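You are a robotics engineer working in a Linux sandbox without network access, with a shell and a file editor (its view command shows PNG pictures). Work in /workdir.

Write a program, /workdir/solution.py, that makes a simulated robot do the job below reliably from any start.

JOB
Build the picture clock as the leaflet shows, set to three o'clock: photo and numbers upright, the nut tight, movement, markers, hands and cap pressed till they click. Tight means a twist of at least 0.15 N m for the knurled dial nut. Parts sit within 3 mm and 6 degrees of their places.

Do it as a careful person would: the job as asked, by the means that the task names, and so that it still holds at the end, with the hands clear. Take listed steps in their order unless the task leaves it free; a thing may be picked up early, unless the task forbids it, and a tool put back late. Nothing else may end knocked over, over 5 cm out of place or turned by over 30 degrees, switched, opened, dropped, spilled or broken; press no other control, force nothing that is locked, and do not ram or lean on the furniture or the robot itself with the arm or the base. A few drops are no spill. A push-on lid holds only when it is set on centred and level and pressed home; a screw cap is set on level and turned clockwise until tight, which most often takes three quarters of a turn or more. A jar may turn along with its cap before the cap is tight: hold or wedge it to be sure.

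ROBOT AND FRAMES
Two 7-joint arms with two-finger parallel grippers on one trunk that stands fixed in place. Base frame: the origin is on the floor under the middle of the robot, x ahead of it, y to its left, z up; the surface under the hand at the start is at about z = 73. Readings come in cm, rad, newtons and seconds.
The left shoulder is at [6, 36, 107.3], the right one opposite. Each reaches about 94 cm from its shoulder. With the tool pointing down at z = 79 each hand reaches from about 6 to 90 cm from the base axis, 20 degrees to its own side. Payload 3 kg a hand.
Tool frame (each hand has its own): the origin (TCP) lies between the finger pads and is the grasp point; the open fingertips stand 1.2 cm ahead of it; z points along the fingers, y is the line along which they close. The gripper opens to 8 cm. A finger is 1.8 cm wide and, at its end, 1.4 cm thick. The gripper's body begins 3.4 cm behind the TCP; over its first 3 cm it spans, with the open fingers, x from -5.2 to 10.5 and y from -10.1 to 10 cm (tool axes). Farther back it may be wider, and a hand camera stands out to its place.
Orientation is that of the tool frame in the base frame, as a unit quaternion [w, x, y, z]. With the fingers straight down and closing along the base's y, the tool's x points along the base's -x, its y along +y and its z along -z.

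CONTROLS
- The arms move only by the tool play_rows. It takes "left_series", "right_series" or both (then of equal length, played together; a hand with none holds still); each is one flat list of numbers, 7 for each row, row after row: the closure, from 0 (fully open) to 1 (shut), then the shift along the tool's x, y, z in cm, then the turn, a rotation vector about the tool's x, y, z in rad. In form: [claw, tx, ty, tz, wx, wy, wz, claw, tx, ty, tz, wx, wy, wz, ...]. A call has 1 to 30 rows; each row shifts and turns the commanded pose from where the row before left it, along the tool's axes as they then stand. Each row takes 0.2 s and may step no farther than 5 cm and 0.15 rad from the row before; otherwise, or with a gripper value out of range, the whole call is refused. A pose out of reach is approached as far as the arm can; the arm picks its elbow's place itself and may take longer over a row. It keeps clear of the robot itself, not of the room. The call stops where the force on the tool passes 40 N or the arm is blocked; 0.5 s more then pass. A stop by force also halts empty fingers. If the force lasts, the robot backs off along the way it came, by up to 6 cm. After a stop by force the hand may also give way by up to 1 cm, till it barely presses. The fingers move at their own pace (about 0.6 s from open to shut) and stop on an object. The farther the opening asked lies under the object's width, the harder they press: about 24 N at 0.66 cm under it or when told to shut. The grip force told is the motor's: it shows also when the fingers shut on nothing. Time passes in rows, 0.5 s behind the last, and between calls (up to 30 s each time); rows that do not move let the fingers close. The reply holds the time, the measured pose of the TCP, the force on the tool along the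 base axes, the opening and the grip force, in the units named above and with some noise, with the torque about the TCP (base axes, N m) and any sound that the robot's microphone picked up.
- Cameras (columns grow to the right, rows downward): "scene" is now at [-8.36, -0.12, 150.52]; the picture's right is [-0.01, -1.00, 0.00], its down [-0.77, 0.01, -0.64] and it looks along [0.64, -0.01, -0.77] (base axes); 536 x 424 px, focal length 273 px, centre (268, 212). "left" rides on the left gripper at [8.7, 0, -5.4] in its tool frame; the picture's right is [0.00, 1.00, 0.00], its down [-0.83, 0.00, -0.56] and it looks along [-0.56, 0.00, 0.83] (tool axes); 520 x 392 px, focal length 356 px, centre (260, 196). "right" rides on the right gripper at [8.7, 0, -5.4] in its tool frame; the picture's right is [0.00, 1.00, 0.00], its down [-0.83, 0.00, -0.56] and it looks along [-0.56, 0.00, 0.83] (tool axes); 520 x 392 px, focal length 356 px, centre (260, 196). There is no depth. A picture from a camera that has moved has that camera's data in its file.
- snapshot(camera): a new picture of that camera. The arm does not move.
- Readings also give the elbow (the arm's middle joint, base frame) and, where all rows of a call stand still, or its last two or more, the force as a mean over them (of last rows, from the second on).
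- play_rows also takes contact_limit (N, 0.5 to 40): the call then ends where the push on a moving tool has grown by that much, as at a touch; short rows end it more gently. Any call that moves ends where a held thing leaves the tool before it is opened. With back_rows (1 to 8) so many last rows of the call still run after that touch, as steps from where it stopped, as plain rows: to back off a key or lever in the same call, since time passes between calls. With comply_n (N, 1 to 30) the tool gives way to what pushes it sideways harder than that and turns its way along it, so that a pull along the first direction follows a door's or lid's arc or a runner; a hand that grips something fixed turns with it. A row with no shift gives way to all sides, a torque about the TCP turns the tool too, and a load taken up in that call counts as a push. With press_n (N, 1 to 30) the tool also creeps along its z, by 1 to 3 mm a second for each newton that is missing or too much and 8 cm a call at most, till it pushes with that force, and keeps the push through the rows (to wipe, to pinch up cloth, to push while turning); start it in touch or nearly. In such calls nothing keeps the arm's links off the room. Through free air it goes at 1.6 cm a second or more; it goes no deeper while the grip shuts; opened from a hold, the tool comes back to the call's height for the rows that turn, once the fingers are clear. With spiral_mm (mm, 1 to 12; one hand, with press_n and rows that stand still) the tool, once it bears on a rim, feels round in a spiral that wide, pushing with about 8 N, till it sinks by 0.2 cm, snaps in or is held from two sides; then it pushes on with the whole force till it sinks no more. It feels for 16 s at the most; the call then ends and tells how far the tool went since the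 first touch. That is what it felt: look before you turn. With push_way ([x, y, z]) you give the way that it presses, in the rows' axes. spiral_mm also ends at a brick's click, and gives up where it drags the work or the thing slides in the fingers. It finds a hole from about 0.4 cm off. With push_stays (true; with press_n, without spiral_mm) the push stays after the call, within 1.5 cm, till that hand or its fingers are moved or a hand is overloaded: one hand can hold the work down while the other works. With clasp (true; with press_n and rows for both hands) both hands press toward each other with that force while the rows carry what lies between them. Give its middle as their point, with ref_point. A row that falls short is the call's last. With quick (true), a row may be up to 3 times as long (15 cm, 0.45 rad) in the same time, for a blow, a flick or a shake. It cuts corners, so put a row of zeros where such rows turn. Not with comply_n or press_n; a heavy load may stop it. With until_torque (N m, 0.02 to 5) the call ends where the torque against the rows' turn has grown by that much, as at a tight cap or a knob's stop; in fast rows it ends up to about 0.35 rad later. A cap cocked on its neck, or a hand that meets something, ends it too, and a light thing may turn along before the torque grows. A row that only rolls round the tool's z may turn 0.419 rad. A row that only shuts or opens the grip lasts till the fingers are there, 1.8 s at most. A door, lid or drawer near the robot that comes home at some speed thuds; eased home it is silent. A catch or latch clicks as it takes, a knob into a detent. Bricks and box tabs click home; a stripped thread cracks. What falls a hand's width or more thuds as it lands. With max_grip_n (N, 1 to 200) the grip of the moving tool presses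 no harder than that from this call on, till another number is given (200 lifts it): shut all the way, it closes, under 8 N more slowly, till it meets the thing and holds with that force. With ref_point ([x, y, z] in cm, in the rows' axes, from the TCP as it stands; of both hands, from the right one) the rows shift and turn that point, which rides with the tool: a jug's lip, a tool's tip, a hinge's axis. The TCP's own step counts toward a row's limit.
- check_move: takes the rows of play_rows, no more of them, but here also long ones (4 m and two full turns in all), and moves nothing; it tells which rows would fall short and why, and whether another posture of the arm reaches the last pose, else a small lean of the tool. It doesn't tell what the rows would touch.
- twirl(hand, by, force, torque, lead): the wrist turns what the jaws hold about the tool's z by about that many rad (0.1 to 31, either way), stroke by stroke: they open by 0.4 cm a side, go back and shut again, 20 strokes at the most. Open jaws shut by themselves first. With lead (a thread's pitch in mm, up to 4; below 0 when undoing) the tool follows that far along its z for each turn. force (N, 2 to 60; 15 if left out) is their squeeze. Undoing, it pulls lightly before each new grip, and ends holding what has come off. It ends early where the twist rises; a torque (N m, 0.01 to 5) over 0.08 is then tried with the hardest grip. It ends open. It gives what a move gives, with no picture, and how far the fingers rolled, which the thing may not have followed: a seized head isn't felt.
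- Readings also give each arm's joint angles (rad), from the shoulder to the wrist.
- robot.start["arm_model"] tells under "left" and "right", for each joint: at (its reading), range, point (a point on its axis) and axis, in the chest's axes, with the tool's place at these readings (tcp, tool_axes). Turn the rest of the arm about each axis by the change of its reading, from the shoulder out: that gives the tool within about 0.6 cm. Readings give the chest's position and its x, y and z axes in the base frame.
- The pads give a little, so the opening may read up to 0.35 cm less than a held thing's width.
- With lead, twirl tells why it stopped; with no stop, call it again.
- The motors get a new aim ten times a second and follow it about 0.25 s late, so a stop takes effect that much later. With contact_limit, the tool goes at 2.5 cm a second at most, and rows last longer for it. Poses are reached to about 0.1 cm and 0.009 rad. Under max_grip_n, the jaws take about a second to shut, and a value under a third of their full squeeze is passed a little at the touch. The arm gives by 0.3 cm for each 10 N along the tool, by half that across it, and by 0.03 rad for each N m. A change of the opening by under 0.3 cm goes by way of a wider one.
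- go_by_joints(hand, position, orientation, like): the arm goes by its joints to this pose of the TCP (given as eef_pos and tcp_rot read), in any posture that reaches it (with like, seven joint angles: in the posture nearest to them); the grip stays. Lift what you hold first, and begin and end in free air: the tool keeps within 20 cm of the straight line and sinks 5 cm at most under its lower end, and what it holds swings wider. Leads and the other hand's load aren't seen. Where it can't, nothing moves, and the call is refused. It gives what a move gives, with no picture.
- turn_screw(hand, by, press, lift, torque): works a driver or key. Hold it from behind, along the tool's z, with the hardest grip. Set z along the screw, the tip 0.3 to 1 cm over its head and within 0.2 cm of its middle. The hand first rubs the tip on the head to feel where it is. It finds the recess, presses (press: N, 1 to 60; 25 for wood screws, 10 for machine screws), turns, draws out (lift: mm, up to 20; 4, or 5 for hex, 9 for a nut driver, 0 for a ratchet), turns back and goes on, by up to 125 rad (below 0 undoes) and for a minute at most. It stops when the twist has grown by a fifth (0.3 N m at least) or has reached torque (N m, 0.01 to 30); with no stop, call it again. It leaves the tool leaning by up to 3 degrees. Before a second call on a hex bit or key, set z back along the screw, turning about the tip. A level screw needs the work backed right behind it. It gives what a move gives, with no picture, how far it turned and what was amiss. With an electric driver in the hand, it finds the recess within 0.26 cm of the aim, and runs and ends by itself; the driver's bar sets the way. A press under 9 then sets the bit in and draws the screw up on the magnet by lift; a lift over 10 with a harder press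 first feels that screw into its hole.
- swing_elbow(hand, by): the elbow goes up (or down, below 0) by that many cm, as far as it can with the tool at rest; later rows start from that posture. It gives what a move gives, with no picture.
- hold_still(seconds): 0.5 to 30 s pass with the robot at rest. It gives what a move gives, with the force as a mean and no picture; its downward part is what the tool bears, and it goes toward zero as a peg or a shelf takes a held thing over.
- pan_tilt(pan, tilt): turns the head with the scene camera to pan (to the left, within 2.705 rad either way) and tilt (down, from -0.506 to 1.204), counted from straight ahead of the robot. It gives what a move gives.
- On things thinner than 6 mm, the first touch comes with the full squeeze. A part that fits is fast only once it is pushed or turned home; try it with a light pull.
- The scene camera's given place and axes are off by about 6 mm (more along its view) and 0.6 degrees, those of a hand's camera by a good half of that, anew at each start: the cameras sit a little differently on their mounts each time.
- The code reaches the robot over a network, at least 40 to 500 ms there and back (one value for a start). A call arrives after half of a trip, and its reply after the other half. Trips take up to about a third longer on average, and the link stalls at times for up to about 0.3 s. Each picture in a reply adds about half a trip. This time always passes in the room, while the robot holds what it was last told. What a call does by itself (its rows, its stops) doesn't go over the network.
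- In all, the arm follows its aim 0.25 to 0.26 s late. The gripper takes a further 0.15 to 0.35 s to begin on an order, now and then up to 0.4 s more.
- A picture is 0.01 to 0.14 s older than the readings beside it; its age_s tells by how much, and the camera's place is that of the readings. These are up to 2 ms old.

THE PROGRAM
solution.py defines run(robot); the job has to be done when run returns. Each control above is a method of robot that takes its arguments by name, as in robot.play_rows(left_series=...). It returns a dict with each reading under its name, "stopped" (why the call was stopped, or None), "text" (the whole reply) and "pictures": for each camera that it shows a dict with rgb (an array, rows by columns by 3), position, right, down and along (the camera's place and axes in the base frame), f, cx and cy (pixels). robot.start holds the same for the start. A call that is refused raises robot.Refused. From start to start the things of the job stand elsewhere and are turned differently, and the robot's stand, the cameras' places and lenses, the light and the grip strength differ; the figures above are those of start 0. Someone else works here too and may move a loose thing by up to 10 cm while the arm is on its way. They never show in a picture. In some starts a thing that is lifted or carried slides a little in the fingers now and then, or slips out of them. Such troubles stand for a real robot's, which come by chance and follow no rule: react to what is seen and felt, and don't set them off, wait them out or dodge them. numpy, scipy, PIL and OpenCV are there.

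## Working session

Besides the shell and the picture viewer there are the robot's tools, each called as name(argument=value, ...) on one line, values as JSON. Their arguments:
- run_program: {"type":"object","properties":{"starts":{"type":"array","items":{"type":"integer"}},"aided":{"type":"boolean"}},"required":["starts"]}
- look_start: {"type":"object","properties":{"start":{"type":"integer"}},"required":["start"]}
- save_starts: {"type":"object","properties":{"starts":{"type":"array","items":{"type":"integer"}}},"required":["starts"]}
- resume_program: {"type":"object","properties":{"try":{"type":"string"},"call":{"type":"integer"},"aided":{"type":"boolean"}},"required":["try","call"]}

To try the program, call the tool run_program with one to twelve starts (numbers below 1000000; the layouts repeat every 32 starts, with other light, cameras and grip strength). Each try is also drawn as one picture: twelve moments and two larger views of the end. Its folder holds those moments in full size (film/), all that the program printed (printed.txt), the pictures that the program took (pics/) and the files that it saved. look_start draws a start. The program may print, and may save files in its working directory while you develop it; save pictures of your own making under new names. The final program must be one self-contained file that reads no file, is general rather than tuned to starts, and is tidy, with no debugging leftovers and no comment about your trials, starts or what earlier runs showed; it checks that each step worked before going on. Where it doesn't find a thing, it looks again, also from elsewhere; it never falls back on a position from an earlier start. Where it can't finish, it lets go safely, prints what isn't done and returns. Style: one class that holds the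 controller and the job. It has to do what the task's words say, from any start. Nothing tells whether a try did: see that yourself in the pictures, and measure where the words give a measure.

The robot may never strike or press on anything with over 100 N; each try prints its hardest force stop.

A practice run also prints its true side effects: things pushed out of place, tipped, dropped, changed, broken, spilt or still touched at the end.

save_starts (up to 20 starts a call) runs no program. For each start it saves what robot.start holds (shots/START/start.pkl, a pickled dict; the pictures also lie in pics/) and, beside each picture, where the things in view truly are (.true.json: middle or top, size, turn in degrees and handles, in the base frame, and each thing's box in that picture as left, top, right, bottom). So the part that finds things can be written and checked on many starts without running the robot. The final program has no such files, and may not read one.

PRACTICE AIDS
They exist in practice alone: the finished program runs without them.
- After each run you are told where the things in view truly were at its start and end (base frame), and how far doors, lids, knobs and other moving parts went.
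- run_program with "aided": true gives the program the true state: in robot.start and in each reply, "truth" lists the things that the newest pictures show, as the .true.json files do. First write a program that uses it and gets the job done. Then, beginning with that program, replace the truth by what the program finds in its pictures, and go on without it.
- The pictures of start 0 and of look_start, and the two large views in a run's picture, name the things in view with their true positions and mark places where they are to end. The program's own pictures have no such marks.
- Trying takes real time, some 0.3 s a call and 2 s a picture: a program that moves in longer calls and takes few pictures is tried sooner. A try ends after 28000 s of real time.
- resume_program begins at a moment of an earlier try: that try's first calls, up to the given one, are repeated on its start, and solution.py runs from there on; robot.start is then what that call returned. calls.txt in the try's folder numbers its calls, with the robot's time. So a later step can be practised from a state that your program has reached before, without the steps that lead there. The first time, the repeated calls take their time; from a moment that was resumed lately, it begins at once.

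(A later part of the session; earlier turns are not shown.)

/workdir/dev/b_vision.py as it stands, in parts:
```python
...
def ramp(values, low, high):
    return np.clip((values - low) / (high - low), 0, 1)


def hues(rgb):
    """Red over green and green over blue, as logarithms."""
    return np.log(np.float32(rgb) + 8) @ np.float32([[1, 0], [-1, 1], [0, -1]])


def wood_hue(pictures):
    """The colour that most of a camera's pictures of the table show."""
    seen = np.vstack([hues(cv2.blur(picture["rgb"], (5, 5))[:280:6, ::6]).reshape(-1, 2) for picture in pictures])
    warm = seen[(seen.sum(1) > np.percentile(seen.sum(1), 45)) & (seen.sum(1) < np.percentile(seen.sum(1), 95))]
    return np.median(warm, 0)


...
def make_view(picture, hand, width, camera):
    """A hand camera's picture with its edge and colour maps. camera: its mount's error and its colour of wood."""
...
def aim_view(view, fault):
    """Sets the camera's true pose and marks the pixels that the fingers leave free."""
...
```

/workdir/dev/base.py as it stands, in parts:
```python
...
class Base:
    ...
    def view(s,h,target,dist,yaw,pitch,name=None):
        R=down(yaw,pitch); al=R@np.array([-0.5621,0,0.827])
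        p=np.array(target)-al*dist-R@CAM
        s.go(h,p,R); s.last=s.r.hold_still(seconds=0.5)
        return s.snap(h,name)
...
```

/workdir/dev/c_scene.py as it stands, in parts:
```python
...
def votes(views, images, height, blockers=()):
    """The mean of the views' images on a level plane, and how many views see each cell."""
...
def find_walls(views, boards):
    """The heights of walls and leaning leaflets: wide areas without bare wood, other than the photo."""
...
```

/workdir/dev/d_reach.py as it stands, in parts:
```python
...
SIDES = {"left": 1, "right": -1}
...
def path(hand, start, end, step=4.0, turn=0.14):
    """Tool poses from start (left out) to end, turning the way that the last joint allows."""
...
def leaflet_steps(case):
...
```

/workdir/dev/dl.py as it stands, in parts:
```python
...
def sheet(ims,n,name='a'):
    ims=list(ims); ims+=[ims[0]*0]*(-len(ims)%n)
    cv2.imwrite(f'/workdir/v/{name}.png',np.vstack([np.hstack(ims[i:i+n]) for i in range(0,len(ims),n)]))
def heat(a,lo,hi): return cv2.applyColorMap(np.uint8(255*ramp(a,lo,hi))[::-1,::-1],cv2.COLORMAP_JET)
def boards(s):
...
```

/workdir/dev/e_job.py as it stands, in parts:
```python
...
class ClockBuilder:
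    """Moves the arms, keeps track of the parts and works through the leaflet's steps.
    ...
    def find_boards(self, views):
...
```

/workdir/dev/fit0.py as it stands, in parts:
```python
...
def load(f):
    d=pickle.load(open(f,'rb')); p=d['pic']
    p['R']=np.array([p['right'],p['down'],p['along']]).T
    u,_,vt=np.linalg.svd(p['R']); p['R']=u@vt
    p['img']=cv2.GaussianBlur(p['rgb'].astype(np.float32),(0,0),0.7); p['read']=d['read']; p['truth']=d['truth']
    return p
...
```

View /workdir/v/a.png

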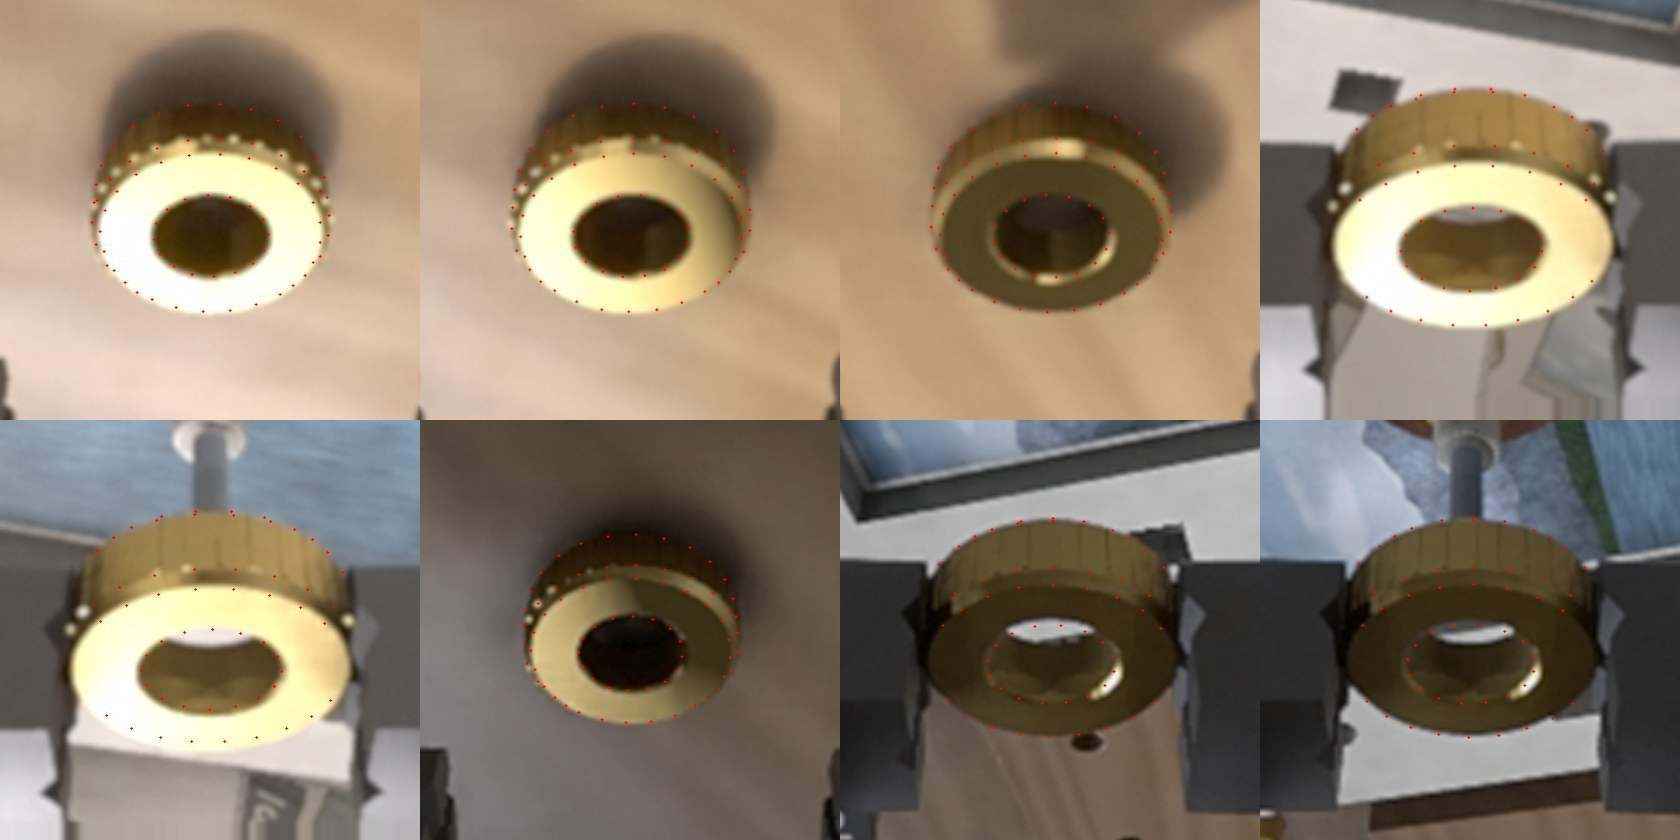

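run_program(starts=[32,34,36,37,38,39], aided=true)

```text
start 32: the program ran to its end; ended at 1244 s after 603 calls; force stops 0; side effects: none; picture: runs/019_start32/film.png
truly, at the start (base frame, cm): square clock case middle [65.3, -3.7, 74.8], turned 97.0 degrees; lake photo dial middle [79.2, -43.1, 73.7], turned 27.0 degrees; clock movement middle [73.4, -24.0, 76.1], turned 45.0 degrees; knurled dial nut middle [52.1, -32.9, 73.4], turned 45.0 degrees; number twelve tile middle [76.4, 20.7, 73.8], turned 66.0 degrees; number three tile middle [47.8, 17.7, 73.8], turned 157.0 degrees; number six tile middle [49.8, 8.1, 73.8], turned -4.0 degrees; number nine tile middle [71.4, 23.8, 73.8], turned -58.0 degrees; round hour stud middle [75.3, 11.2, 73.8], turned -85.0 degrees; round hour stud middle [80.1, 33.6, 73.8], turned -132.0 degrees; round hour stud middle [82.3, 23.0, 73.8], turned -112.0 degrees; round hour stud middle [71.6, 10.5, 73.8], turned 77.0 degrees; short hour hand middle [63.6, -27.4, 73.4], turned -112.0 degrees; long minute hand middle [40.6, -29.5, 73.4], turned 135.0 degrees; domed center cap middle [58.4, -35.9, 73.6], turned 178.0 degrees; marker rack middle [61.0, 22.5, 73.8], turned -90.0 degrees
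truly, at the end (base frame, cm): square clock case middle [65.2, -3.6, 74.8], turned 99.0 degrees; lake photo dial middle [66.4, -3.3, 76.0], turned 99.0 degrees; clock movement middle [67.1, -3.2, 76.7], turned 99.0 degrees; knurled dial nut middle [66.4, -3.3, 77.1], turned 137.0 degrees; number twelve tile middle [58.7, -4.6, 76.7], turned 99.0 degrees; number six tile middle [74.1, -2.1, 76.7], turned 98.0 degrees; number nine tile middle [67.7, -11.0, 76.7], turned 99.0 degrees; round hour stud middle [43.2, -5.2, 73.8], turned -171.0 degrees; round hour stud middle [43.9, -14.3, 73.8], turned -78.0 degrees; round hour stud middle [63.5, -11.1, 77.4], turned 87.0 degrees; short hour hand middle [63.6, -27.4, 73.4], turned -112.0 degrees; long minute hand middle [40.6, -29.5, 73.4], turned 135.0 degrees; domed center cap middle [58.4, -35.9, 73.6], turned 178.0 degrees; candle cup middle [52.0, 39.5, 74.7], turned -90.0 degrees; short candle middle [61.0, 39.5, 77.4], turned -90.0 degrees; round foot middle [52.0, 47.5, 73.9], turned -90.0 degrees
Setback: the part has shifted too far in the fingers
Setback: the part slipped out of the fingers
Setback: the part slipped out of the fingers
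Setback: the part has shifted too far in the fingers
Setback: the part has shifted too far in the fingers
Setback: the part slipped out of the fingers
Setback: the part has shifted too far in the fingers
Setback: the part has shifted too far in the fingers
Setback: the part has shifted too far in the fingers
Setback: the part has shifted too far in the fingers
Setback: the part has shifted too far in the fingers
Setback: the part has shifted too far in the fingers
Gave up on stud 1: it failed too often. Not done: stud 1, stud 2, stud 3, stud 4, stud 5, stud 6, stud 7, stud 8, hour hand, minute hand, cap.

start 34: the program ran to its end; ended at 670 s after 343 calls; force stops 1, the hardest at 40 N; side effects: none; picture: runs/019_start34/film.png
truly, at the start (base frame, cm): square clock case middle [69.3, -3.0, 74.8], turned -90.0 degrees; lake photo dial middle [53.3, -22.9, 73.7], turned -71.0 degrees; clock movement middle [88.1, -40.5, 76.1], turned 3.0 degrees; knurled dial nut middle [78.3, -21.3, 73.4], turned 69.0 degrees; number twelve tile middle [65.4, 9.8, 73.9], turned 26.0 degrees; number three tile middle [41.9, 10.1, 73.8], turned 24.0 degrees; number six tile middle [47.8, 16.5, 73.8], turned 150.0 degrees; number nine tile middle [79.7, 16.2, 73.8], turned 164.0 degrees; round hour stud middle [78.1, 23.6, 73.8], turned 159.0 degrees; round hour stud middle [55.8, 32.5, 73.8], turned 1.0 degrees; round hour stud middle [77.2, 12.1, 73.8], turned 170.0 degrees; round hour stud middle [71.4, 36.5, 73.8], turned -99.0 degrees; round hour stud middle [87.8, 30.0, 73.8], turned 105.0 degrees; short hour hand middle [73.9, -31.1, 73.4], turned -56.0 degrees; long minute hand middle [62.5, -36.7, 73.4], turned -106.0 degrees; domed center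 cap middle [73.4, -18.4, 73.6], turned -176.0 degrees
truly, at the end (base frame, cm): square clock case middle [68.8, -3.2, 74.8], turned -89.0 degrees; lake photo dial middle [67.5, -3.2, 76.0], turned -89.0 degrees; clock movement middle [66.8, -3.2, 76.7], turned -89.0 degrees; knurled dial nut middle [67.5, -3.2, 77.1], turned 89.0 degrees; number twelve tile middle [65.4, 9.8, 73.9], turned 26.0 degrees; number three tile middle [67.6, -11.0, 76.7], turned -89.0 degrees; number six tile middle [59.7, -3.3, 76.7], turned -89.0 degrees; number nine tile middle [67.3, 4.6, 76.7], turned -91.0 degrees; round hour stud middle [55.8, 32.5, 73.8], turned 1.0 degrees; round hour stud middle [47.7, 21.3, 73.8], turned -23.0 degrees; round hour stud middle [44.7, 25.8, 73.8], turned -56.0 degrees; round hour stud middle [71.4, 36.5, 73.8], turned -99.0 degrees; short hour hand middle [73.9, -31.1, 73.4], turned -56.0 degrees; long minute hand middle [62.5, -36.7, 73.4], turned -106.0 degrees; domed center cap middle [73.4, -18.4, 73.6], turned -176.0 degrees; candle cup middle [57.0, 39.5, 74.7], turned -90.0 degrees
Setback: the arm was stopped: stopped in row 16 (right hand): the force on the tool passed its limit at 40 N (the readings are from after the stop); the commanded pose is now the measured one
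Gave up on tile 12: its part is not to be found within reach. Not done: tile 12, stud 1, stud 2, stud 3, stud 4, stud 5, stud 6, stud 7, stud 8, hour hand, minute hand, cap.

start 36: the program ran to its end; ended at 1346 s after 647 calls; force stops 0; side effects: none; picture: runs/019_start36/film.png
truly, at the start (base frame, cm): square clock case middle [64.6, -2.7, 74.8], turned -89.0 degrees; lake photo dial middle [46.6, -23.6, 73.7], turned -19.0 degrees; clock movement middle [46.0, -45.9, 76.1], turned -30.0 degrees; knurled dial nut middle [60.1, -20.8, 73.4], turned -115.0 degrees; number twelve tile middle [47.0, 18.6, 73.8], turned 53.0 degrees; number three tile middle [41.9, 1.9, 73.8], turned 1.0 degrees; number six tile middle [38.3, 12.7, 73.8], turned 58.0 degrees; number nine tile middle [36.4, 6.7, 73.8], turned -45.0 degrees; round hour stud middle [74.8, 18.3, 73.8], turned -142.0 degrees; round hour stud middle [65.5, 41.1, 73.8], turned 106.0 degrees; round hour stud middle [75.8, 38.8, 73.8], turned 61.0 degrees; round hour stud middle [74.9, 26.9, 73.8], turned -131.0 degrees; round hour stud middle [74.9, 13.4, 73.8], turned 165.0 degrees; short hour hand middle [64.6, -44.5, 73.4], turned -30.0 degrees; long minute hand middle [87.7, -28.6, 73.4], turned -172.0 degrees; domed center cap middle [69.9, -33.4, 73.6], turned -146.0 degrees
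truly, at the end (base frame, cm): square clock case middle [64.0, -1.6, 74.8], turned -87.0 degrees; lake photo dial middle [62.7, -1.7, 76.0], turned -87.0 degrees; knurled dial nut middle [62.7, -1.7, 77.1], turned -99.0 degrees; number twelve tile middle [70.5, -1.4, 76.7], turned -87.0 degrees; number three tile middle [63.1, -9.5, 76.7], turned -88.0 degrees; number six tile middle [54.9, -2.1, 76.7], turned -88.0 degrees; round hour stud middle [67.6, -9.3, 76.7], turned -174.0 degrees; round hour stud middle [65.5, 41.1, 73.8], turned 106.0 degrees; round hour stud middle [55.1, -6.6, 76.7], turned -89.0 degrees; round hour stud middle [70.7, -5.8, 76.7], turned -98.0 degrees; round hour stud middle [58.6, -9.7, 76.7], turned 35.0 degrees; short hour hand middle [64.6, -44.5, 73.4], turned -30.0 degrees; long minute hand middle [87.7, -28.6, 73.4], turned -172.0 degrees; domed center cap middle [69.9, -33.4, 73.6], turned -146.0 degrees; candle cup middle [52.0, 39.5, 74.7], turned -90.0 degrees; short candle middle [61.0, 39.5, 77.4], turned -90.0 degrees
Setback: the part is not where it was
Setback: the part does not sit right
Gave up on stud 7: its part is not to be found within reach. Not done: stud 7, stud 8, hour hand, minute hand, cap.

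start 37: the program ran to its end; ended at 555 s after 504 calls; force stops 15, the hardest at 40 N; side effects: none; picture: runs/019_start37/film.png
truly, at the start (base frame, cm): square clock case middle [43.3, -8.5, 74.8], turned 105.0 degrees; lake photo dial middle [72.4, -8.5, 73.7], turned 25.0 degrees; clock movement middle [85.8, -45.5, 76.1], turned 27.0 degrees; knurled dial nut middle [54.3, -26.4, 73.4], turned -17.0 degrees; number twelve tile middle [80.3, 10.7, 73.8], turned -21.0 degrees; number three tile middle [80.1, 34.5, 73.8], turned 100.0 degrees; number six tile middle [89.6, 11.7, 73.8], turned -36.0 degrees; number nine tile middle [83.6, 17.0, 73.8], turned -36.0 degrees; round hour stud middle [53.8, 28.0, 73.8], turned 67.0 degrees; round hour stud middle [85.6, 26.2, 73.8], turned -100.0 degrees; round hour stud middle [69.1, 1.8, 73.8], turned -149.0 degrees; round hour stud middle [78.4, 1.8, 73.8], turned 96.0 degrees; round hour stud middle [62.1, -0.1, 73.8], turned 9.0 degrees; round hour stud middle [61.6, -9.8, 73.8], turned 96.0 degrees; short hour hand middle [77.8, -37.6, 73.4], turned 166.0 degrees; long minute hand middle [63.3, -25.7, 73.4], turned -176.0 degrees
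truly, at the end (base frame, cm): square clock case middle [43.3, -8.5, 74.8], turned 105.0 degrees; lake photo dial middle [72.4, -8.5, 73.7], turned 25.0 degrees; clock movement middle [85.8, -45.5, 76.1], turned 27.0 degrees; knurled dial nut middle [54.3, -26.4, 73.4], turned -17.0 degrees; number twelve tile middle [80.3, 10.7, 73.8], turned -21.0 degrees; number three tile middle [80.1, 34.5, 73.8], turned 100.0 degrees; number six tile middle [89.6, 11.7, 73.8], turned -36.0 degrees; number nine tile middle [83.6, 17.0, 73.8], turned -36.0 degrees; round hour stud middle [53.8, 28.0, 73.8], turned 67.0 degrees; round hour stud middle [69.1, 1.8, 73.8], turned -149.0 degrees; round hour stud middle [78.4, 1.8, 73.8], turned 96.0 degrees; round hour stud middle [61.6, -9.8, 73.8], turned 96.0 degrees; short hour hand middle [77.8, -37.6, 73.4], turned 166.0 degrees; long minute hand middle [63.3, -25.7, 73.4], turned -176.0 degrees; domed center cap middle [54.7, -46.7, 73.6], turned 145.0 degrees; candle cup middle [57.0, 34.5, 74.7], turned -90.0 degrees
red one
Setback: the arm was stopped: stopped in row 2 (right hand): the force on the tool passed its limit at 40 N (the readings are from after the stop); the commanded pose is now the measured one
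Setback: the arm was stopped: stopped in row 5 (right hand): the force on the tool passed its limit at 40 N (the readings are from after the stop); the commanded pose is now the measured one
Setback: the arm was stopped: stopped in row 2 (right hand): the force on the tool passed its limit at 40 N (the readings are from after the stop); the commanded pose is now the measured one
Setback: the arm was stopped: stopped in row 2 (right hand): the force on the tool passed its limit at 40 N (the readings are from after the stop); the commanded pose is now the measured one
Setback: the arm was stopped: stopped in row 5 (right hand): the force on the tool passed its limit at 40 N (the readings are from after the stop); the commanded pose is now the measured one
Setback: the arm was stopped: stopped in row 2 (right hand): the force on the tool passed its limit at 40 N (the readings are from after the stop); the commanded pose is now the measured one
Setback: the arm was stopped: stopped in row 5 (right hand): the force on the tool passed its limit at 40 N (the readings are from after the stop); the commanded pose is now the measured one
Setback: the arm was stopped: stopped in row 5 (right hand): the force on the tool passed its limit at 40 N (the readings are from after the stop); the commanded pose is now the measured one
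Setback: the arm was stopped: stopped in row 5 (right hand): the force on the tool passed its limit at 40 N (the readings are from after the stop); the commanded pose is now the measured one
Setback: the arm was stopped: stopped in row 5 (right hand): the force on the tool passed its limit at 40 N (the readings are from after the stop); the commanded pose is now the measured one
Setback: the arm was stopped: stopped in row 5 (right hand): the force on the tool passed its limit at 40 N (the readings are from after the stop); the commanded pose is now the measured one
Setback: the arm was stopped: stopped in row 5 (right hand): the force on the tool passed its limit at 40 N (the readings are from after the stop); the commanded pose is now the measured one
Gave up on movement: it failed too often. Not done: movement, photo, nut, tile 9, tile 6, tile 3, tile 12, stud 1, stud 2, stud 3, stud 4, stud 5, stud 6, stud 7, stud 8, hour hand, minute hand, cap.

start 38: the program ran to its end; ended at 1690 s after 1011 calls; force stops 16, the hardest at 40 N; side effects: none; picture: runs/019_start38/film.png
truly, at the start (base frame, cm): square clock case middle [66.4, -13.5, 74.8], turned -91.0 degrees; lake photo dial middle [39.9, -18.3, 73.7], turned 70.0 degrees; clock movement middle [68.4, -33.7, 76.1], turned 171.0 degrees; knurled dial nut middle [81.2, -27.4, 73.4], turned -101.0 degrees; number twelve tile middle [52.8, 0.2, 73.9], turned 63.0 degrees; number three tile middle [44.3, 12.3, 73.8], turned -62.0 degrees; number six tile middle [47.2, 3.3, 73.8], turned -93.0 degrees; number nine tile middle [75.0, 2.3, 73.8], turned -101.0 degrees; round hour stud middle [73.7, 18.1, 73.8], turned -120.0 degrees; round hour stud middle [77.8, 11.1, 73.8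], turned 73.0 degrees; round hour stud middle [50.9, -10.2, 73.8], turned 95.0 degrees; round hour stud middle [70.6, 3.0, 73.8], turned -155.0 degrees; round hour stud middle [73.0, 12.1, 73.8], turned 32.0 degrees; short hour hand middle [82.0, -34.5, 73.4], turned 92.0 degrees; long minute hand middle [57.8, -43.0, 73.4], turned -178.0 degrees; domed center cap middle [73.9, -49.0, 73.6], turned 139.0 degrees
truly, at the end (base frame, cm): square clock case middle [66.5, -13.4, 74.8], turned -92.0 degrees; lake photo dial middle [65.3, -13.4, 76.0], turned -92.0 degrees; clock movement middle [64.6, -13.3, 76.7], turned -92.0 degrees; knurled dial nut middle [65.2, -13.3, 77.1], turned -104.0 degrees; number three tile middle [65.0, -21.1, 76.7], turned -92.0 degrees; number six tile middle [57.5, -13.1, 76.7], turned -93.0 degrees; number nine tile middle [65.5, -5.6, 76.7], turned -92.0 degrees; round hour stud middle [43.7, 26.1, 73.8], turned -48.0 degrees; round hour stud middle [50.9, -10.2, 73.8], turned 95.0 degrees; round hour stud middle [70.6, 3.0, 73.8], turned -155.0 degrees; short hour hand middle [82.0, -34.5, 73.4], turned 92.0 degrees; long minute hand middle [57.8, -43.0, 73.4], turned -178.0 degrees; domed center cap middle [73.9, -49.0, 73.6], turned 139.0 degrees; round foot middle [52.0, 37.5, 73.9], turned -90.0 degrees; candle cup middle [52.0, 29.5, 74.7], turned -90.0 degrees; finial foot middle [52.0, 45.5, 73.9], turned -90.0 degrees
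ded pose is now the measured one
Setback: the arm was stopped: stopped in row 8 (right hand): the force on the tool passed its limit at 40 N (the readings are from after the stop); the commanded pose is now the measured one
Setback: the arm was stopped: stopped in row 9 (right hand): the force on the tool passed its limit at 40 N (the readings are from after the stop); the commanded pose is now the measured one
Setback: the arm was stopped: stopped in row 8 (right hand): the force on the tool passed its limit at 40 N (the readings are from after the stop); the commanded pose is now the measured one
Setback: the arm was stopped: stopped in row 9 (right hand): the force on the tool passed its limit at 40 N (the readings are from after the stop); the commanded pose is now the measured one
Setback: the arm was stopped: stopped in row 9 (right hand): the force on the tool passed its limit at 40 N (the readings are from after the stop); the commanded pose is now the measured one
Setback: the arm was stopped: stopped in row 9 (right hand): the force on the tool passed its limit at 40 N (the readings are from after the stop); the commanded pose is now the measured one
Setback: the arm was stopped: stopped in row 9 (right hand): the force on the tool passed its limit at 40 N (the readings are from after the stop); the commanded pose is now the measured one
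Setback: the arm was stopped: stopped in row 4 (right hand): the force on the tool passed its limit at 40 N (the readings are from after the stop); the commanded pose is now the measured one
Setback: the arm was stopped: stopped in row 10 (right hand): the force on the tool passed its limit at 40 N (the readings are from after the stop); the commanded pose is now the measured one
Setback: the arm was stopped: stopped in row 9 (right hand): the force on the tool passed its limit at 40 N (the readings are from after the stop); the commanded pose is now the measured one
Setback: the arm was stopped: stopped in row 5 (right hand): the force on the tool passed its limit at 40 N (the readings are from after the stop); the commanded pose is now the measured one
Setback: the arm was stopped: stopped in row 5 (right hand): the force on the tool passed its limit at 40 N (the readings are from after the stop); the commanded pose is now the measured one
Gave up on tile 12: its part is not to be found within reach. Not done: tile 12, stud 1, stud 2, stud 3, stud 4, stud 5, stud 6, stud 7, stud 8, hour hand, minute hand, cap.

start 39: the program ran to its end; ended at 1837 s after 854 calls; force stops 4, the hardest at 40 N; side effects: none; picture: runs/019_start39/film.png
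truly, at the start (base frame, cm): square clock case middle [70.3, -15.8, 74.8], turned -92.0 degrees; lake photo dial middle [41.8, -37.1, 73.7], turned 89.0 degrees; clock movement middle [69.3, -51.3, 76.1], turned -135.0 degrees; knurled dial nut middle [50.7, -26.5, 73.4], turned -66.0 degrees; number twelve tile middle [50.0, 14.0, 73.8], turned -10.0 degrees; number three tile middle [77.9, 23.8, 73.8], turned -111.0 degrees; number nine tile middle [51.5, -10.4, 73.8], turned 54.0 degrees; round hour stud middle [84.2, 16.3, 73.8], turned -23.0 degrees; round hour stud middle [78.6, 18.5, 73.8], turned -129.0 degrees; round hour stud middle [76.2, 17.3, 73.8], turned -89.0 degrees; round hour stud middle [64.4, 25.5, 73.8], turned -89.0 degrees; short hour hand middle [79.2, -55.0, 73.4], turned 128.0 degrees; long minute hand middle [71.3, -39.5, 73.4], turned 130.0 degrees; domed center cap middle [80.0, -36.0, 73.6], turned -67.0 degrees; drip pan middle [57.0, 54.5, 73.5], turned -90.0 degrees; finial foot middle [57.0, 45.5, 73.9], turned -90.0 degrees
truly, at the end (base frame, cm): square clock case middle [71.4, -12.0, 74.8], turned -83.0 degrees; lake photo dial middle [70.2, -12.2, 76.0], turned -83.0 degrees; clock movement middle [69.4, -12.2, 76.7], turned -83.0 degrees; knurled dial nut middle [70.1, -12.1, 77.1], turned -46.0 degrees; number twelve tile middle [77.9, -11.2, 76.7], turned -84.0 degrees; number three tile middle [71.1, -19.9, 76.7], turned -87.0 degrees; number six tile middle [62.4, -13.1, 76.7], turned -84.0 degrees; number nine tile middle [69.2, -4.4, 76.7], turned -83.0 degrees; round hour stud middle [46.0, -8.7, 73.8], turned 24.0 degrees; round hour stud middle [47.2, 4.5, 73.8], turned -23.0 degrees; short hour hand middle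 [79.2, -55.0, 73.4], turned 128.0 degrees; long minute hand middle [71.3, -39.5, 73.4], turned 130.0 degrees; domed center cap middle [80.0, -36.0, 73.6], turned -67.0 degrees; round foot middle [57.0, 37.5, 73.9], turned -90.0 degrees; candle cup middle [57.0, 29.5, 74.7], turned -90.0 degrees; finial foot middle [57.0, 45.5, 73.9], turned -90.0 degrees
Setback: the arm was stopped: stopped in row 9 (right hand): the force on the tool passed its limit at 40 N (the readings are from after the stop); the commanded pose is now the measured one
Setback: the arm was stopped: stopped in row 9 (right hand): the force on the tool passed its limit at 40 N (the readings are from after the stop); the commanded pose is now the measured one
Setback: the arm was stopped: stopped in row 9 (right hand): the force on the tool passed its limit at 40 N (the readings are from after the stop); the commanded pose is now the measured one
Setback: the arm was stopped: stopped in row 9 (right hand): the force on the tool passed its limit at 40 N (the readings are from after the stop); the commanded pose is now the measured one
Setback: the part would not go into its seat
Setback: the part is not where it was
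Setback: the case is not where it was
Setback: the case is not where it was
Setback: the case is not where it was
Setback: the case is not where it was
Setback: the case is not where it was
Setback: the case is not where it was
Setback: the case is not where it was
Setback: the case is not where it was
Setback: the case is not where it was
Setback: the case is not where it was
Setback: the case is not where it was
Setback: the case is not where it was
Gave up on stud 1: it failed too often. Not done: stud 1, stud 2, stud 3, stud 4, stud 5, stud 6, stud 7, stud 8, hour hand, minute hand, cap.
```

```bash
cd /workdir; sed -n '3p;10p;30p' v/mon.txt; pkill -f 'sleep 30'; L(){ grep -v '^ *[0-9]* *[0-9]*     [a-z]*[0-9]*\[' runs/$1/log.txt | sed 's/stopped in row \([0-9]*\) ([a-z]* hand): /row \1 /; s/the force on the tool changed by as much as was asked.*pose[a-z ]*/TOUCH/; s/the force on the tool passed its limit at 40 N.*/FORCE40/' | cut -c1-${2:-200}; }; declare -f L > lg.sh; L 019_start37 | head -22; echo; L 019_start34 | awk '/STEP tile 12/{f=1} f' | head -30; echo; L 019_start38 | grep -B7 -m2 FORCE40
```

```text
18:20:35 Mem: 3987 1147 2730 13 329 2839 25 0.96 0.40 0.68 1/142 2297
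18:24:06 Mem: 3987 1346 2407 13 456 2641 25 1.35 1.00 0.88 2/140 2360
18:34:07 Mem: 3987 1080 2745 13 386 2907 17 0.66 0.77 0.85 2/134 2562
   0      0 SURVEY
  48     52     play_rows {} pos [37.77, -57.43, 90.76] F [-0.3, 1.4, -0.2] w 7.97 row 5 FORCE40
  48     52 !! Setback: the arm was stopped: row 5 FORCE40
  48     52 STEP movement real 49 cpu 11
  48     52 SURVEY
  97    104     play_rows {} pos [38.02, -57.78, 90.89] F [1.1, 0.5, 0.0] w 7.97 row 5 FORCE40
  97    104 !! Setback: the arm was stopped: row 5 FORCE40
  97    104 FREE
  98    105     play_rows {} pos [38.07, -57.85, 91.53] F [0.7, 0.9, -0.3] w 7.97 row 2 FORCE40
  98    105 !! Setback: the arm was stopped: row 2 FORCE40
  98    105 FREE
  99    106     play_rows {} pos [38.11, -57.85, 92.14] F [-0.5, -0.8, -0.1] w 7.97 row 2 FORCE40
  99    106 !! Setback: the arm was stopped: row 2 FORCE40
  99    106 FREE
 100    107 STEP movement real 91 cpu 16
 100    107 SURVEY
 149    159     play_rows {} pos [38.06, -57.72, 90.73] F [3.9, 2.6, -1.4] w 7.97 row 5 FORCE40
 149    159 !! Setback: the arm was stopped: row 5 FORCE40
 149    159 FREE
 150    160     play_rows {} pos [38.13, -57.78, 91.23] F [0.0, -0.3, 0.8] w 7.97 row 2 FORCE40
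 150    160 !! Setback: the arm was stopped: row 2 FORCE40
 150    160 FREE

 278    550 STEP tile 12 real 439 cpu 64
 279    550   choose minute[59.97 -35.96 73.00 h-106.6 l0.0] m0.71 right aside cost 1.7 open 3.0 [59.97 -35.96 74.40 y118 p-0] -> [44.00 0.00 74.40 y148 p0]
 282    561     play_rows {'contact_limit': 5} pos [59.87, -36.05, 77.01] F [-0.9, 0.2, 0.4] w 3.01 
 283    561   inspect True minute[60.01 -36.08 73.00 h-106.3 l0.0] m0.84 d[ 0.04 -0.12  0.  ] r[0.   0.   0.24] TRUE long minute hand [62.5, -36.7, 73.4] y-106.0 t0
 284    564 STEP tile 12 real 451 cpu 69
 285    564   choose hour[72.85 -29.75 73.00 h-55.7 l0.0] m0.66 right aside cost 1.4 open 3.0 [72.85 -29.75 74.40 y109 p-0] -> [44.00 0.00 74.40 y79 p-0]
 288    572     play_rows {'contact_limit': 5} pos [73.16, -29.79, 77.08] F [-0.5, 0.0, -0.6] w 3.01 
 289    572   inspect True hour[72.95 -29.87 73.00 h-56.1 l0.0] m0.81 d[ 0.09 -0.12  0.  ] r[ 0.    0.   -0.36] TRUE short hour hand [73.9, -31.1, 73.4] y-56.0 t0
 290    575 STEP tile 12 real 462 cpu 74
 290    575 SURVEY
 341    633   case [67.44 -3.22 73.00 h-88.9 l0.0] rack [65.95 22.47 73.00 h-90.0 l0.0] cpu 39
 341    633 !! Gave up on tile 12: its part is not to be found within reach. Not done: tile 12, stud 1, stud 2, stud 3, stud 4, stud 5, stud 6, stud 7, stud 8, hour hand, minute hand, cap.
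 341    633 FREE
 343    670 END real 566 cpu 114

   0      0 SURVEY
  42     57     play_rows {} pos [67.68, -64.86, 91.68] F [-0.3, 0.5, 0.1] w 8.02 row 9 FORCE40
  42     57 !! Setback: the arm was stopped: row 9 FORCE40
```

View /workdir/runs/019_start37/film.png

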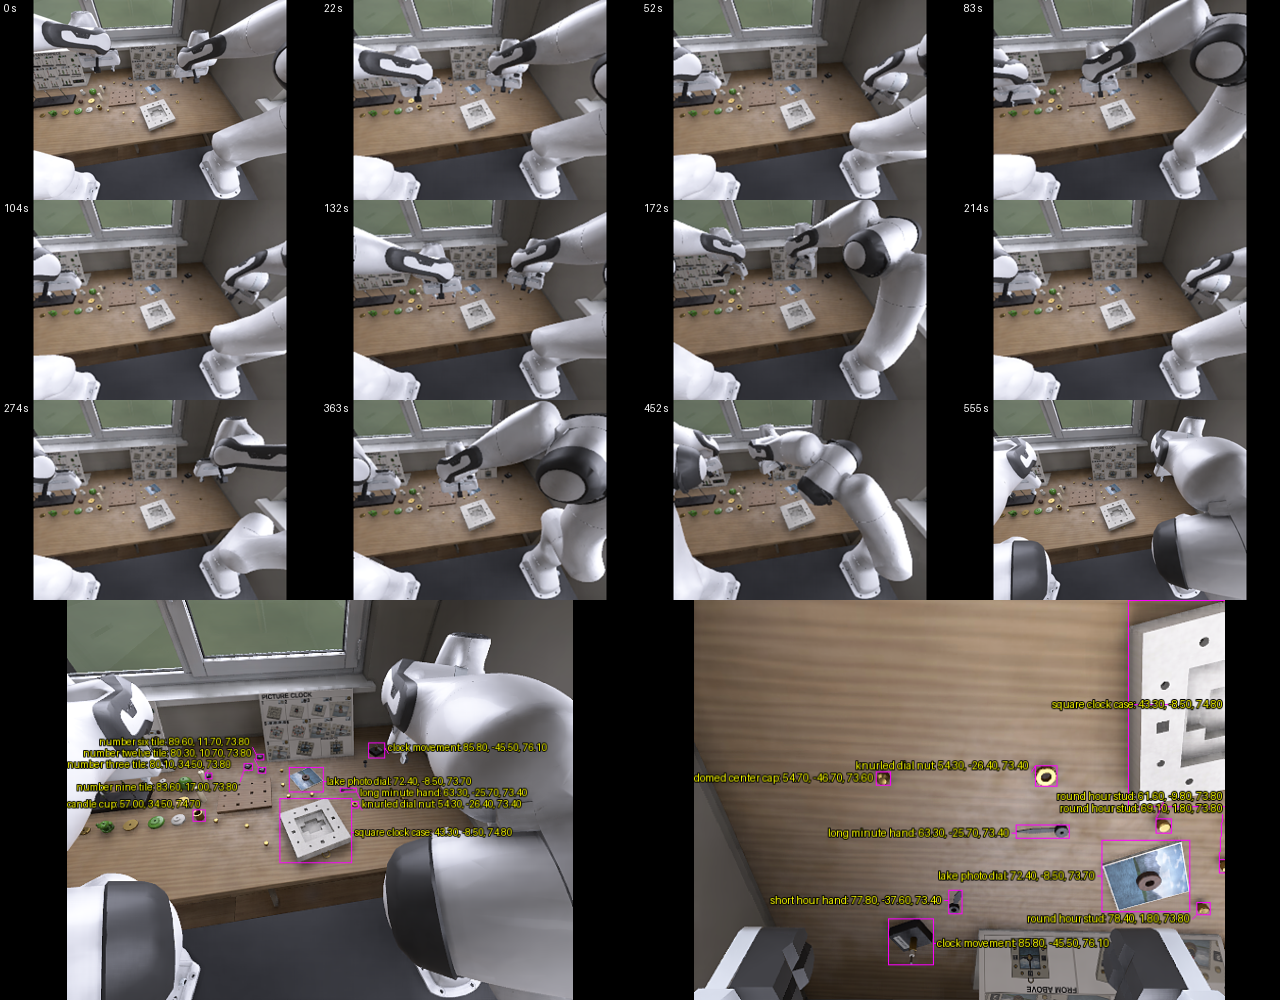

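```bash
cd /workdir; cat >> dev/dl.py <<'E'
def scan_of(run,n=24):
    d=glob.glob(f'/workdir/runs/{run}*')[0]; P=[]
    for f in [f for f in sorted(glob.glob(d+'/pics/*.json'),key=lambda f:int(f.split('/')[-1].split('_')[0])) if '/000_' not in f and 'true' not in f][:n]:
        pic=json.load(open(f)); pic['rgb']=np.array(Image.open(f[:-5]+'.png').convert('RGB')); P.append(('left' if 'left' in f else 'right',pic))
    cams={h:Bag(fault=np.eye(4),wood=wood_hue([p for k,p in P[:24] if k==h])) for h in SIDES}
    return [make_view(p,h,8,cams[h]) for h,p in P],cams
def scanned(run,n=24):
    V,cams=scan_of(run,n); b=ClockBuilder(Bag(start={})); b.cameras=cams; f=f'/workdir/v/sc{run}.pkl'
    if os.path.exists(f):
        b.case,b.rack,b.cameras=pickle.load(open(f,'rb')); b.steps=leaflet_steps(b.case)
        for v in V: aim_view(v,b.cameras[v.hand].fault)
    else:
        b.find_boards(V[:24]); pickle.dump((b.case,b.rack,b.cameras),open(f,'wb'))
        for v in V: aim_view(v,b.cameras[v.hand].fault)
    return V,b
E
. lg.sh; grep -h FORCE40 <(L 019_start34; L 019_start39; L 019_start38) | grep pos | cut -c1-90 | awk 'NR<9'
cat > dev/q15.py <<'E'
exec(open('/workdir/dev/dl.py').read())
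ims=[]
for s in (34,37,38,39):
    V,b=scanned(f'019_start{s}')
    W=find_walls(V,b.boards()); m,c=votes(V,[v.rgb for v in V],0.1,b.boards())
    g=votes(V,[np.uint8(255 * ramp(-(hues(view.rgb) - view.wood).sum(2), 0.08, 0.2)) for view in V],.1,b.boards())[0][...,0]
    p=votes(V,[v.paint for v in V],.1,b.boards())[0][...,0]
    k=np.s_[:,-330:]
    ims+=[np.uint8(255*m[::-1,::-1,::-1]**.7)[k],heat(W,0,45)[k],heat(g,0,1)[k],heat(p,0,1)[k],heat(c,0,6)[k]]
sheet(ims,5)
E
python dev/q15.py
```

```text
  39     39     play_rows {} pos [35.97, -51.44, 91.8] F [0.2, 0.5, -0.2] w 8.0 row 16 FOR
  42     62     play_rows {} pos [67.17, -64.85, 91.72] F [-0.1, -0.2, -0.1] w 8.04 row 9 
  85    122     play_rows {} pos [66.89, -64.85, 91.86] F [-0.2, -0.1, 0.4] w 8.04 row 9 F
 129    181     play_rows {} pos [67.44, -64.86, 91.78] F [-0.2, -0.7, -0.3] w 8.04 row 9 
 173    242     play_rows {} pos [68.11, -64.94, 91.86] F [-1.4, 3.9, 1.7] w 8.04 row 9 FO
  42     57     play_rows {} pos [67.68, -64.86, 91.68] F [-0.3, 0.5, 0.1] w 8.02 row 9 FO
  85    114     play_rows {} pos [70.72, -64.9, 91.73] F [0.0, 0.7, -0.2] w 8.02 row 9 FOR
 129    173     play_rows {} pos [71.73, -64.92, 91.5] F [-0.1, -0.2, 0.5] w 8.02 row 10 F
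```

View /workdir/v/a.png

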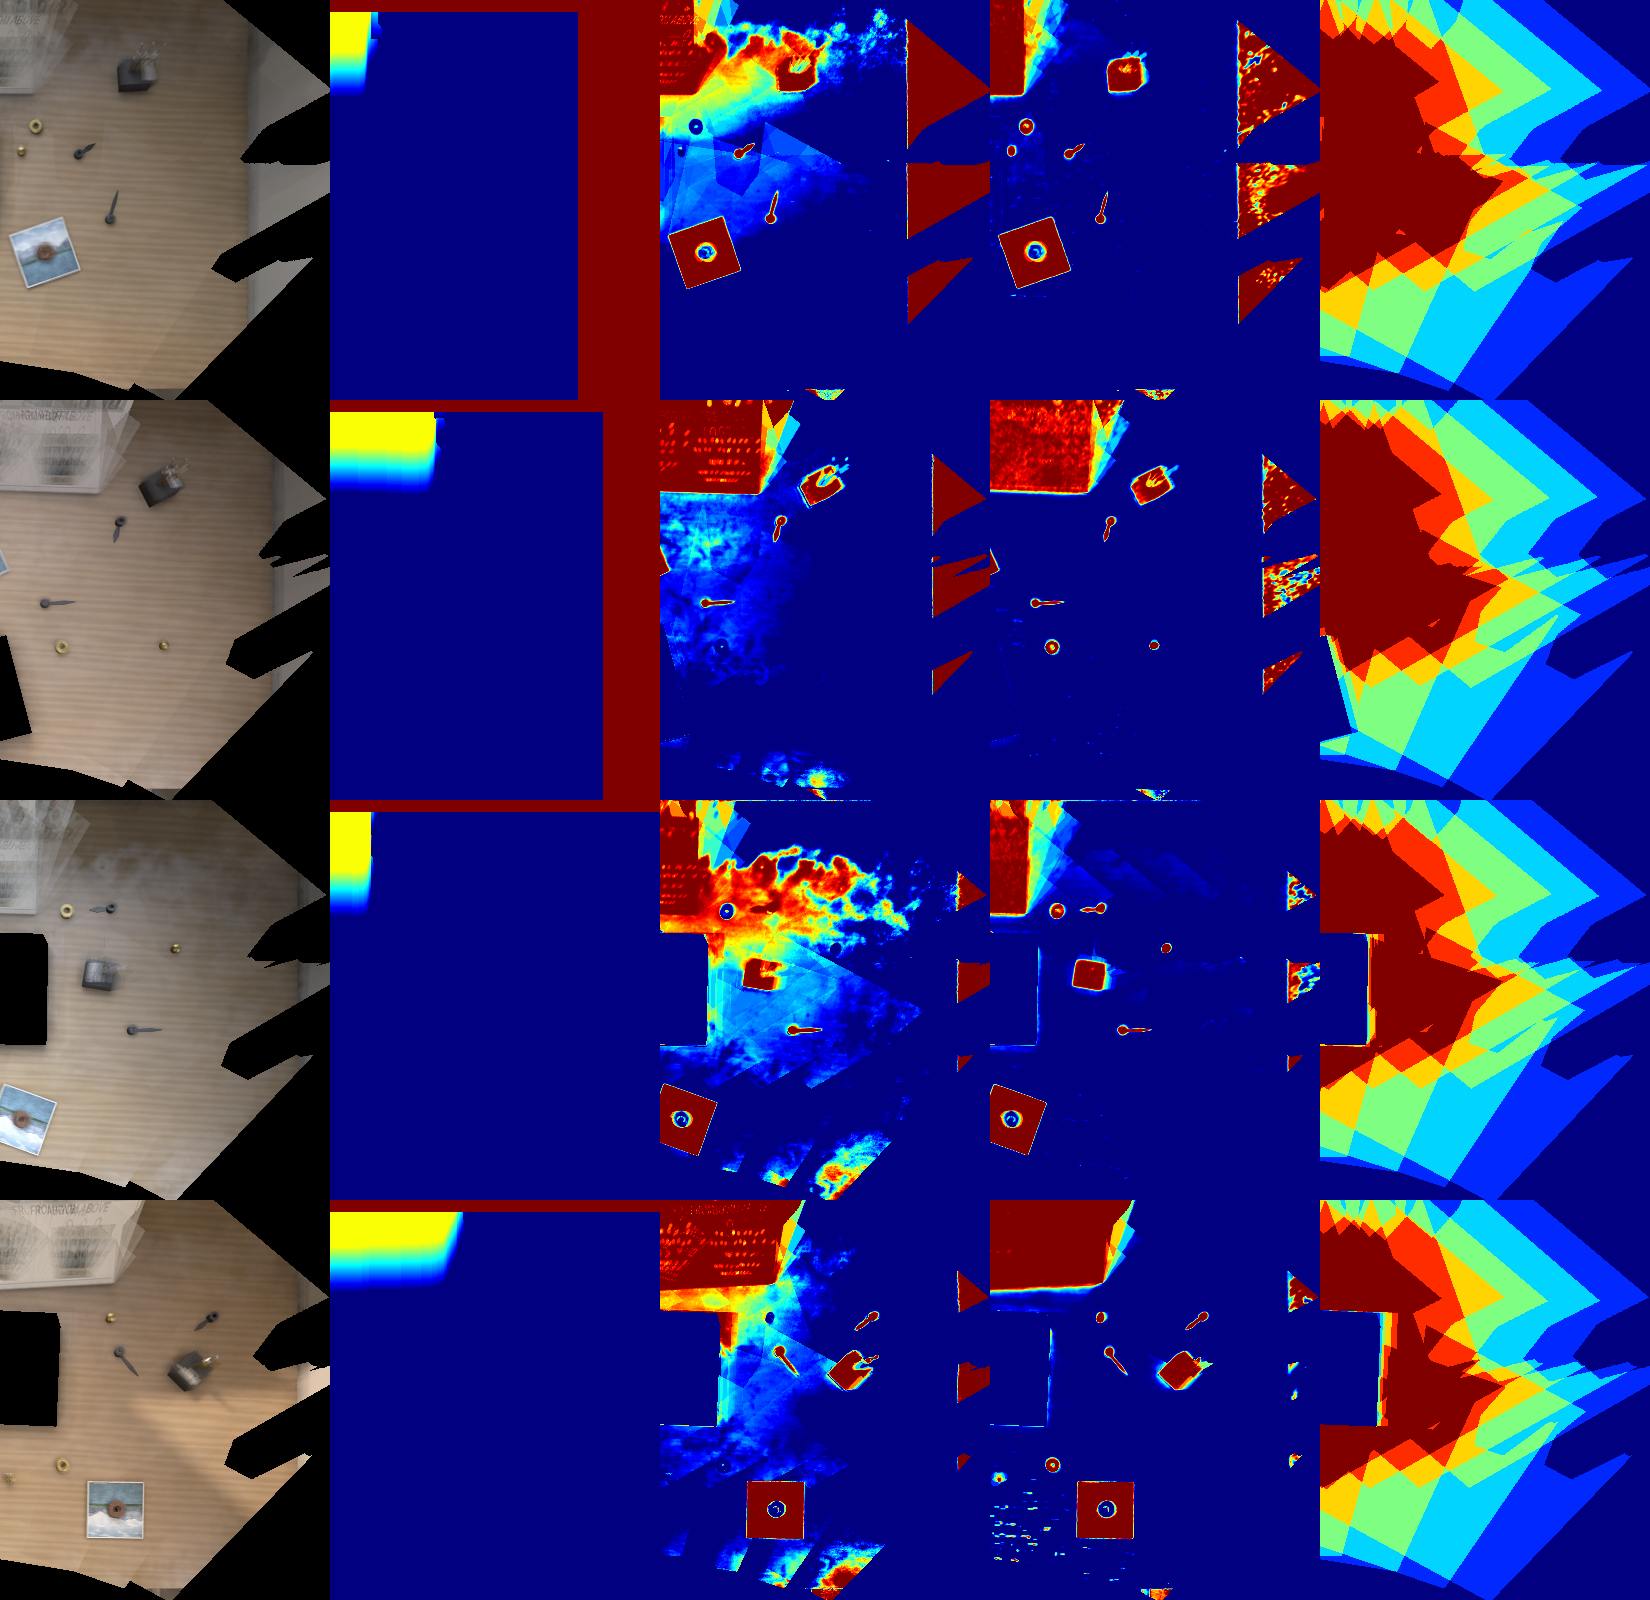

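```bash
cd /workdir; ls shots | wc -l; python - <<'E'
import cv2,numpy as np
ims=[]
for s in range(32):
    im=cv2.imread(f'/workdir/shots/{s}/pics/000_scene.png')
    im=np.uint8(255*(im[:330,290:]/255.)**.7).copy(); cv2.putText(im,str(s),(3,18),0,.7,(0,0,255),2); ims.append(im)
cv2.imwrite('v/a.png',np.vstack([np.hstack(ims[i:i+8]) for i in range(0,32,8)]))
E
```

```text
32
```

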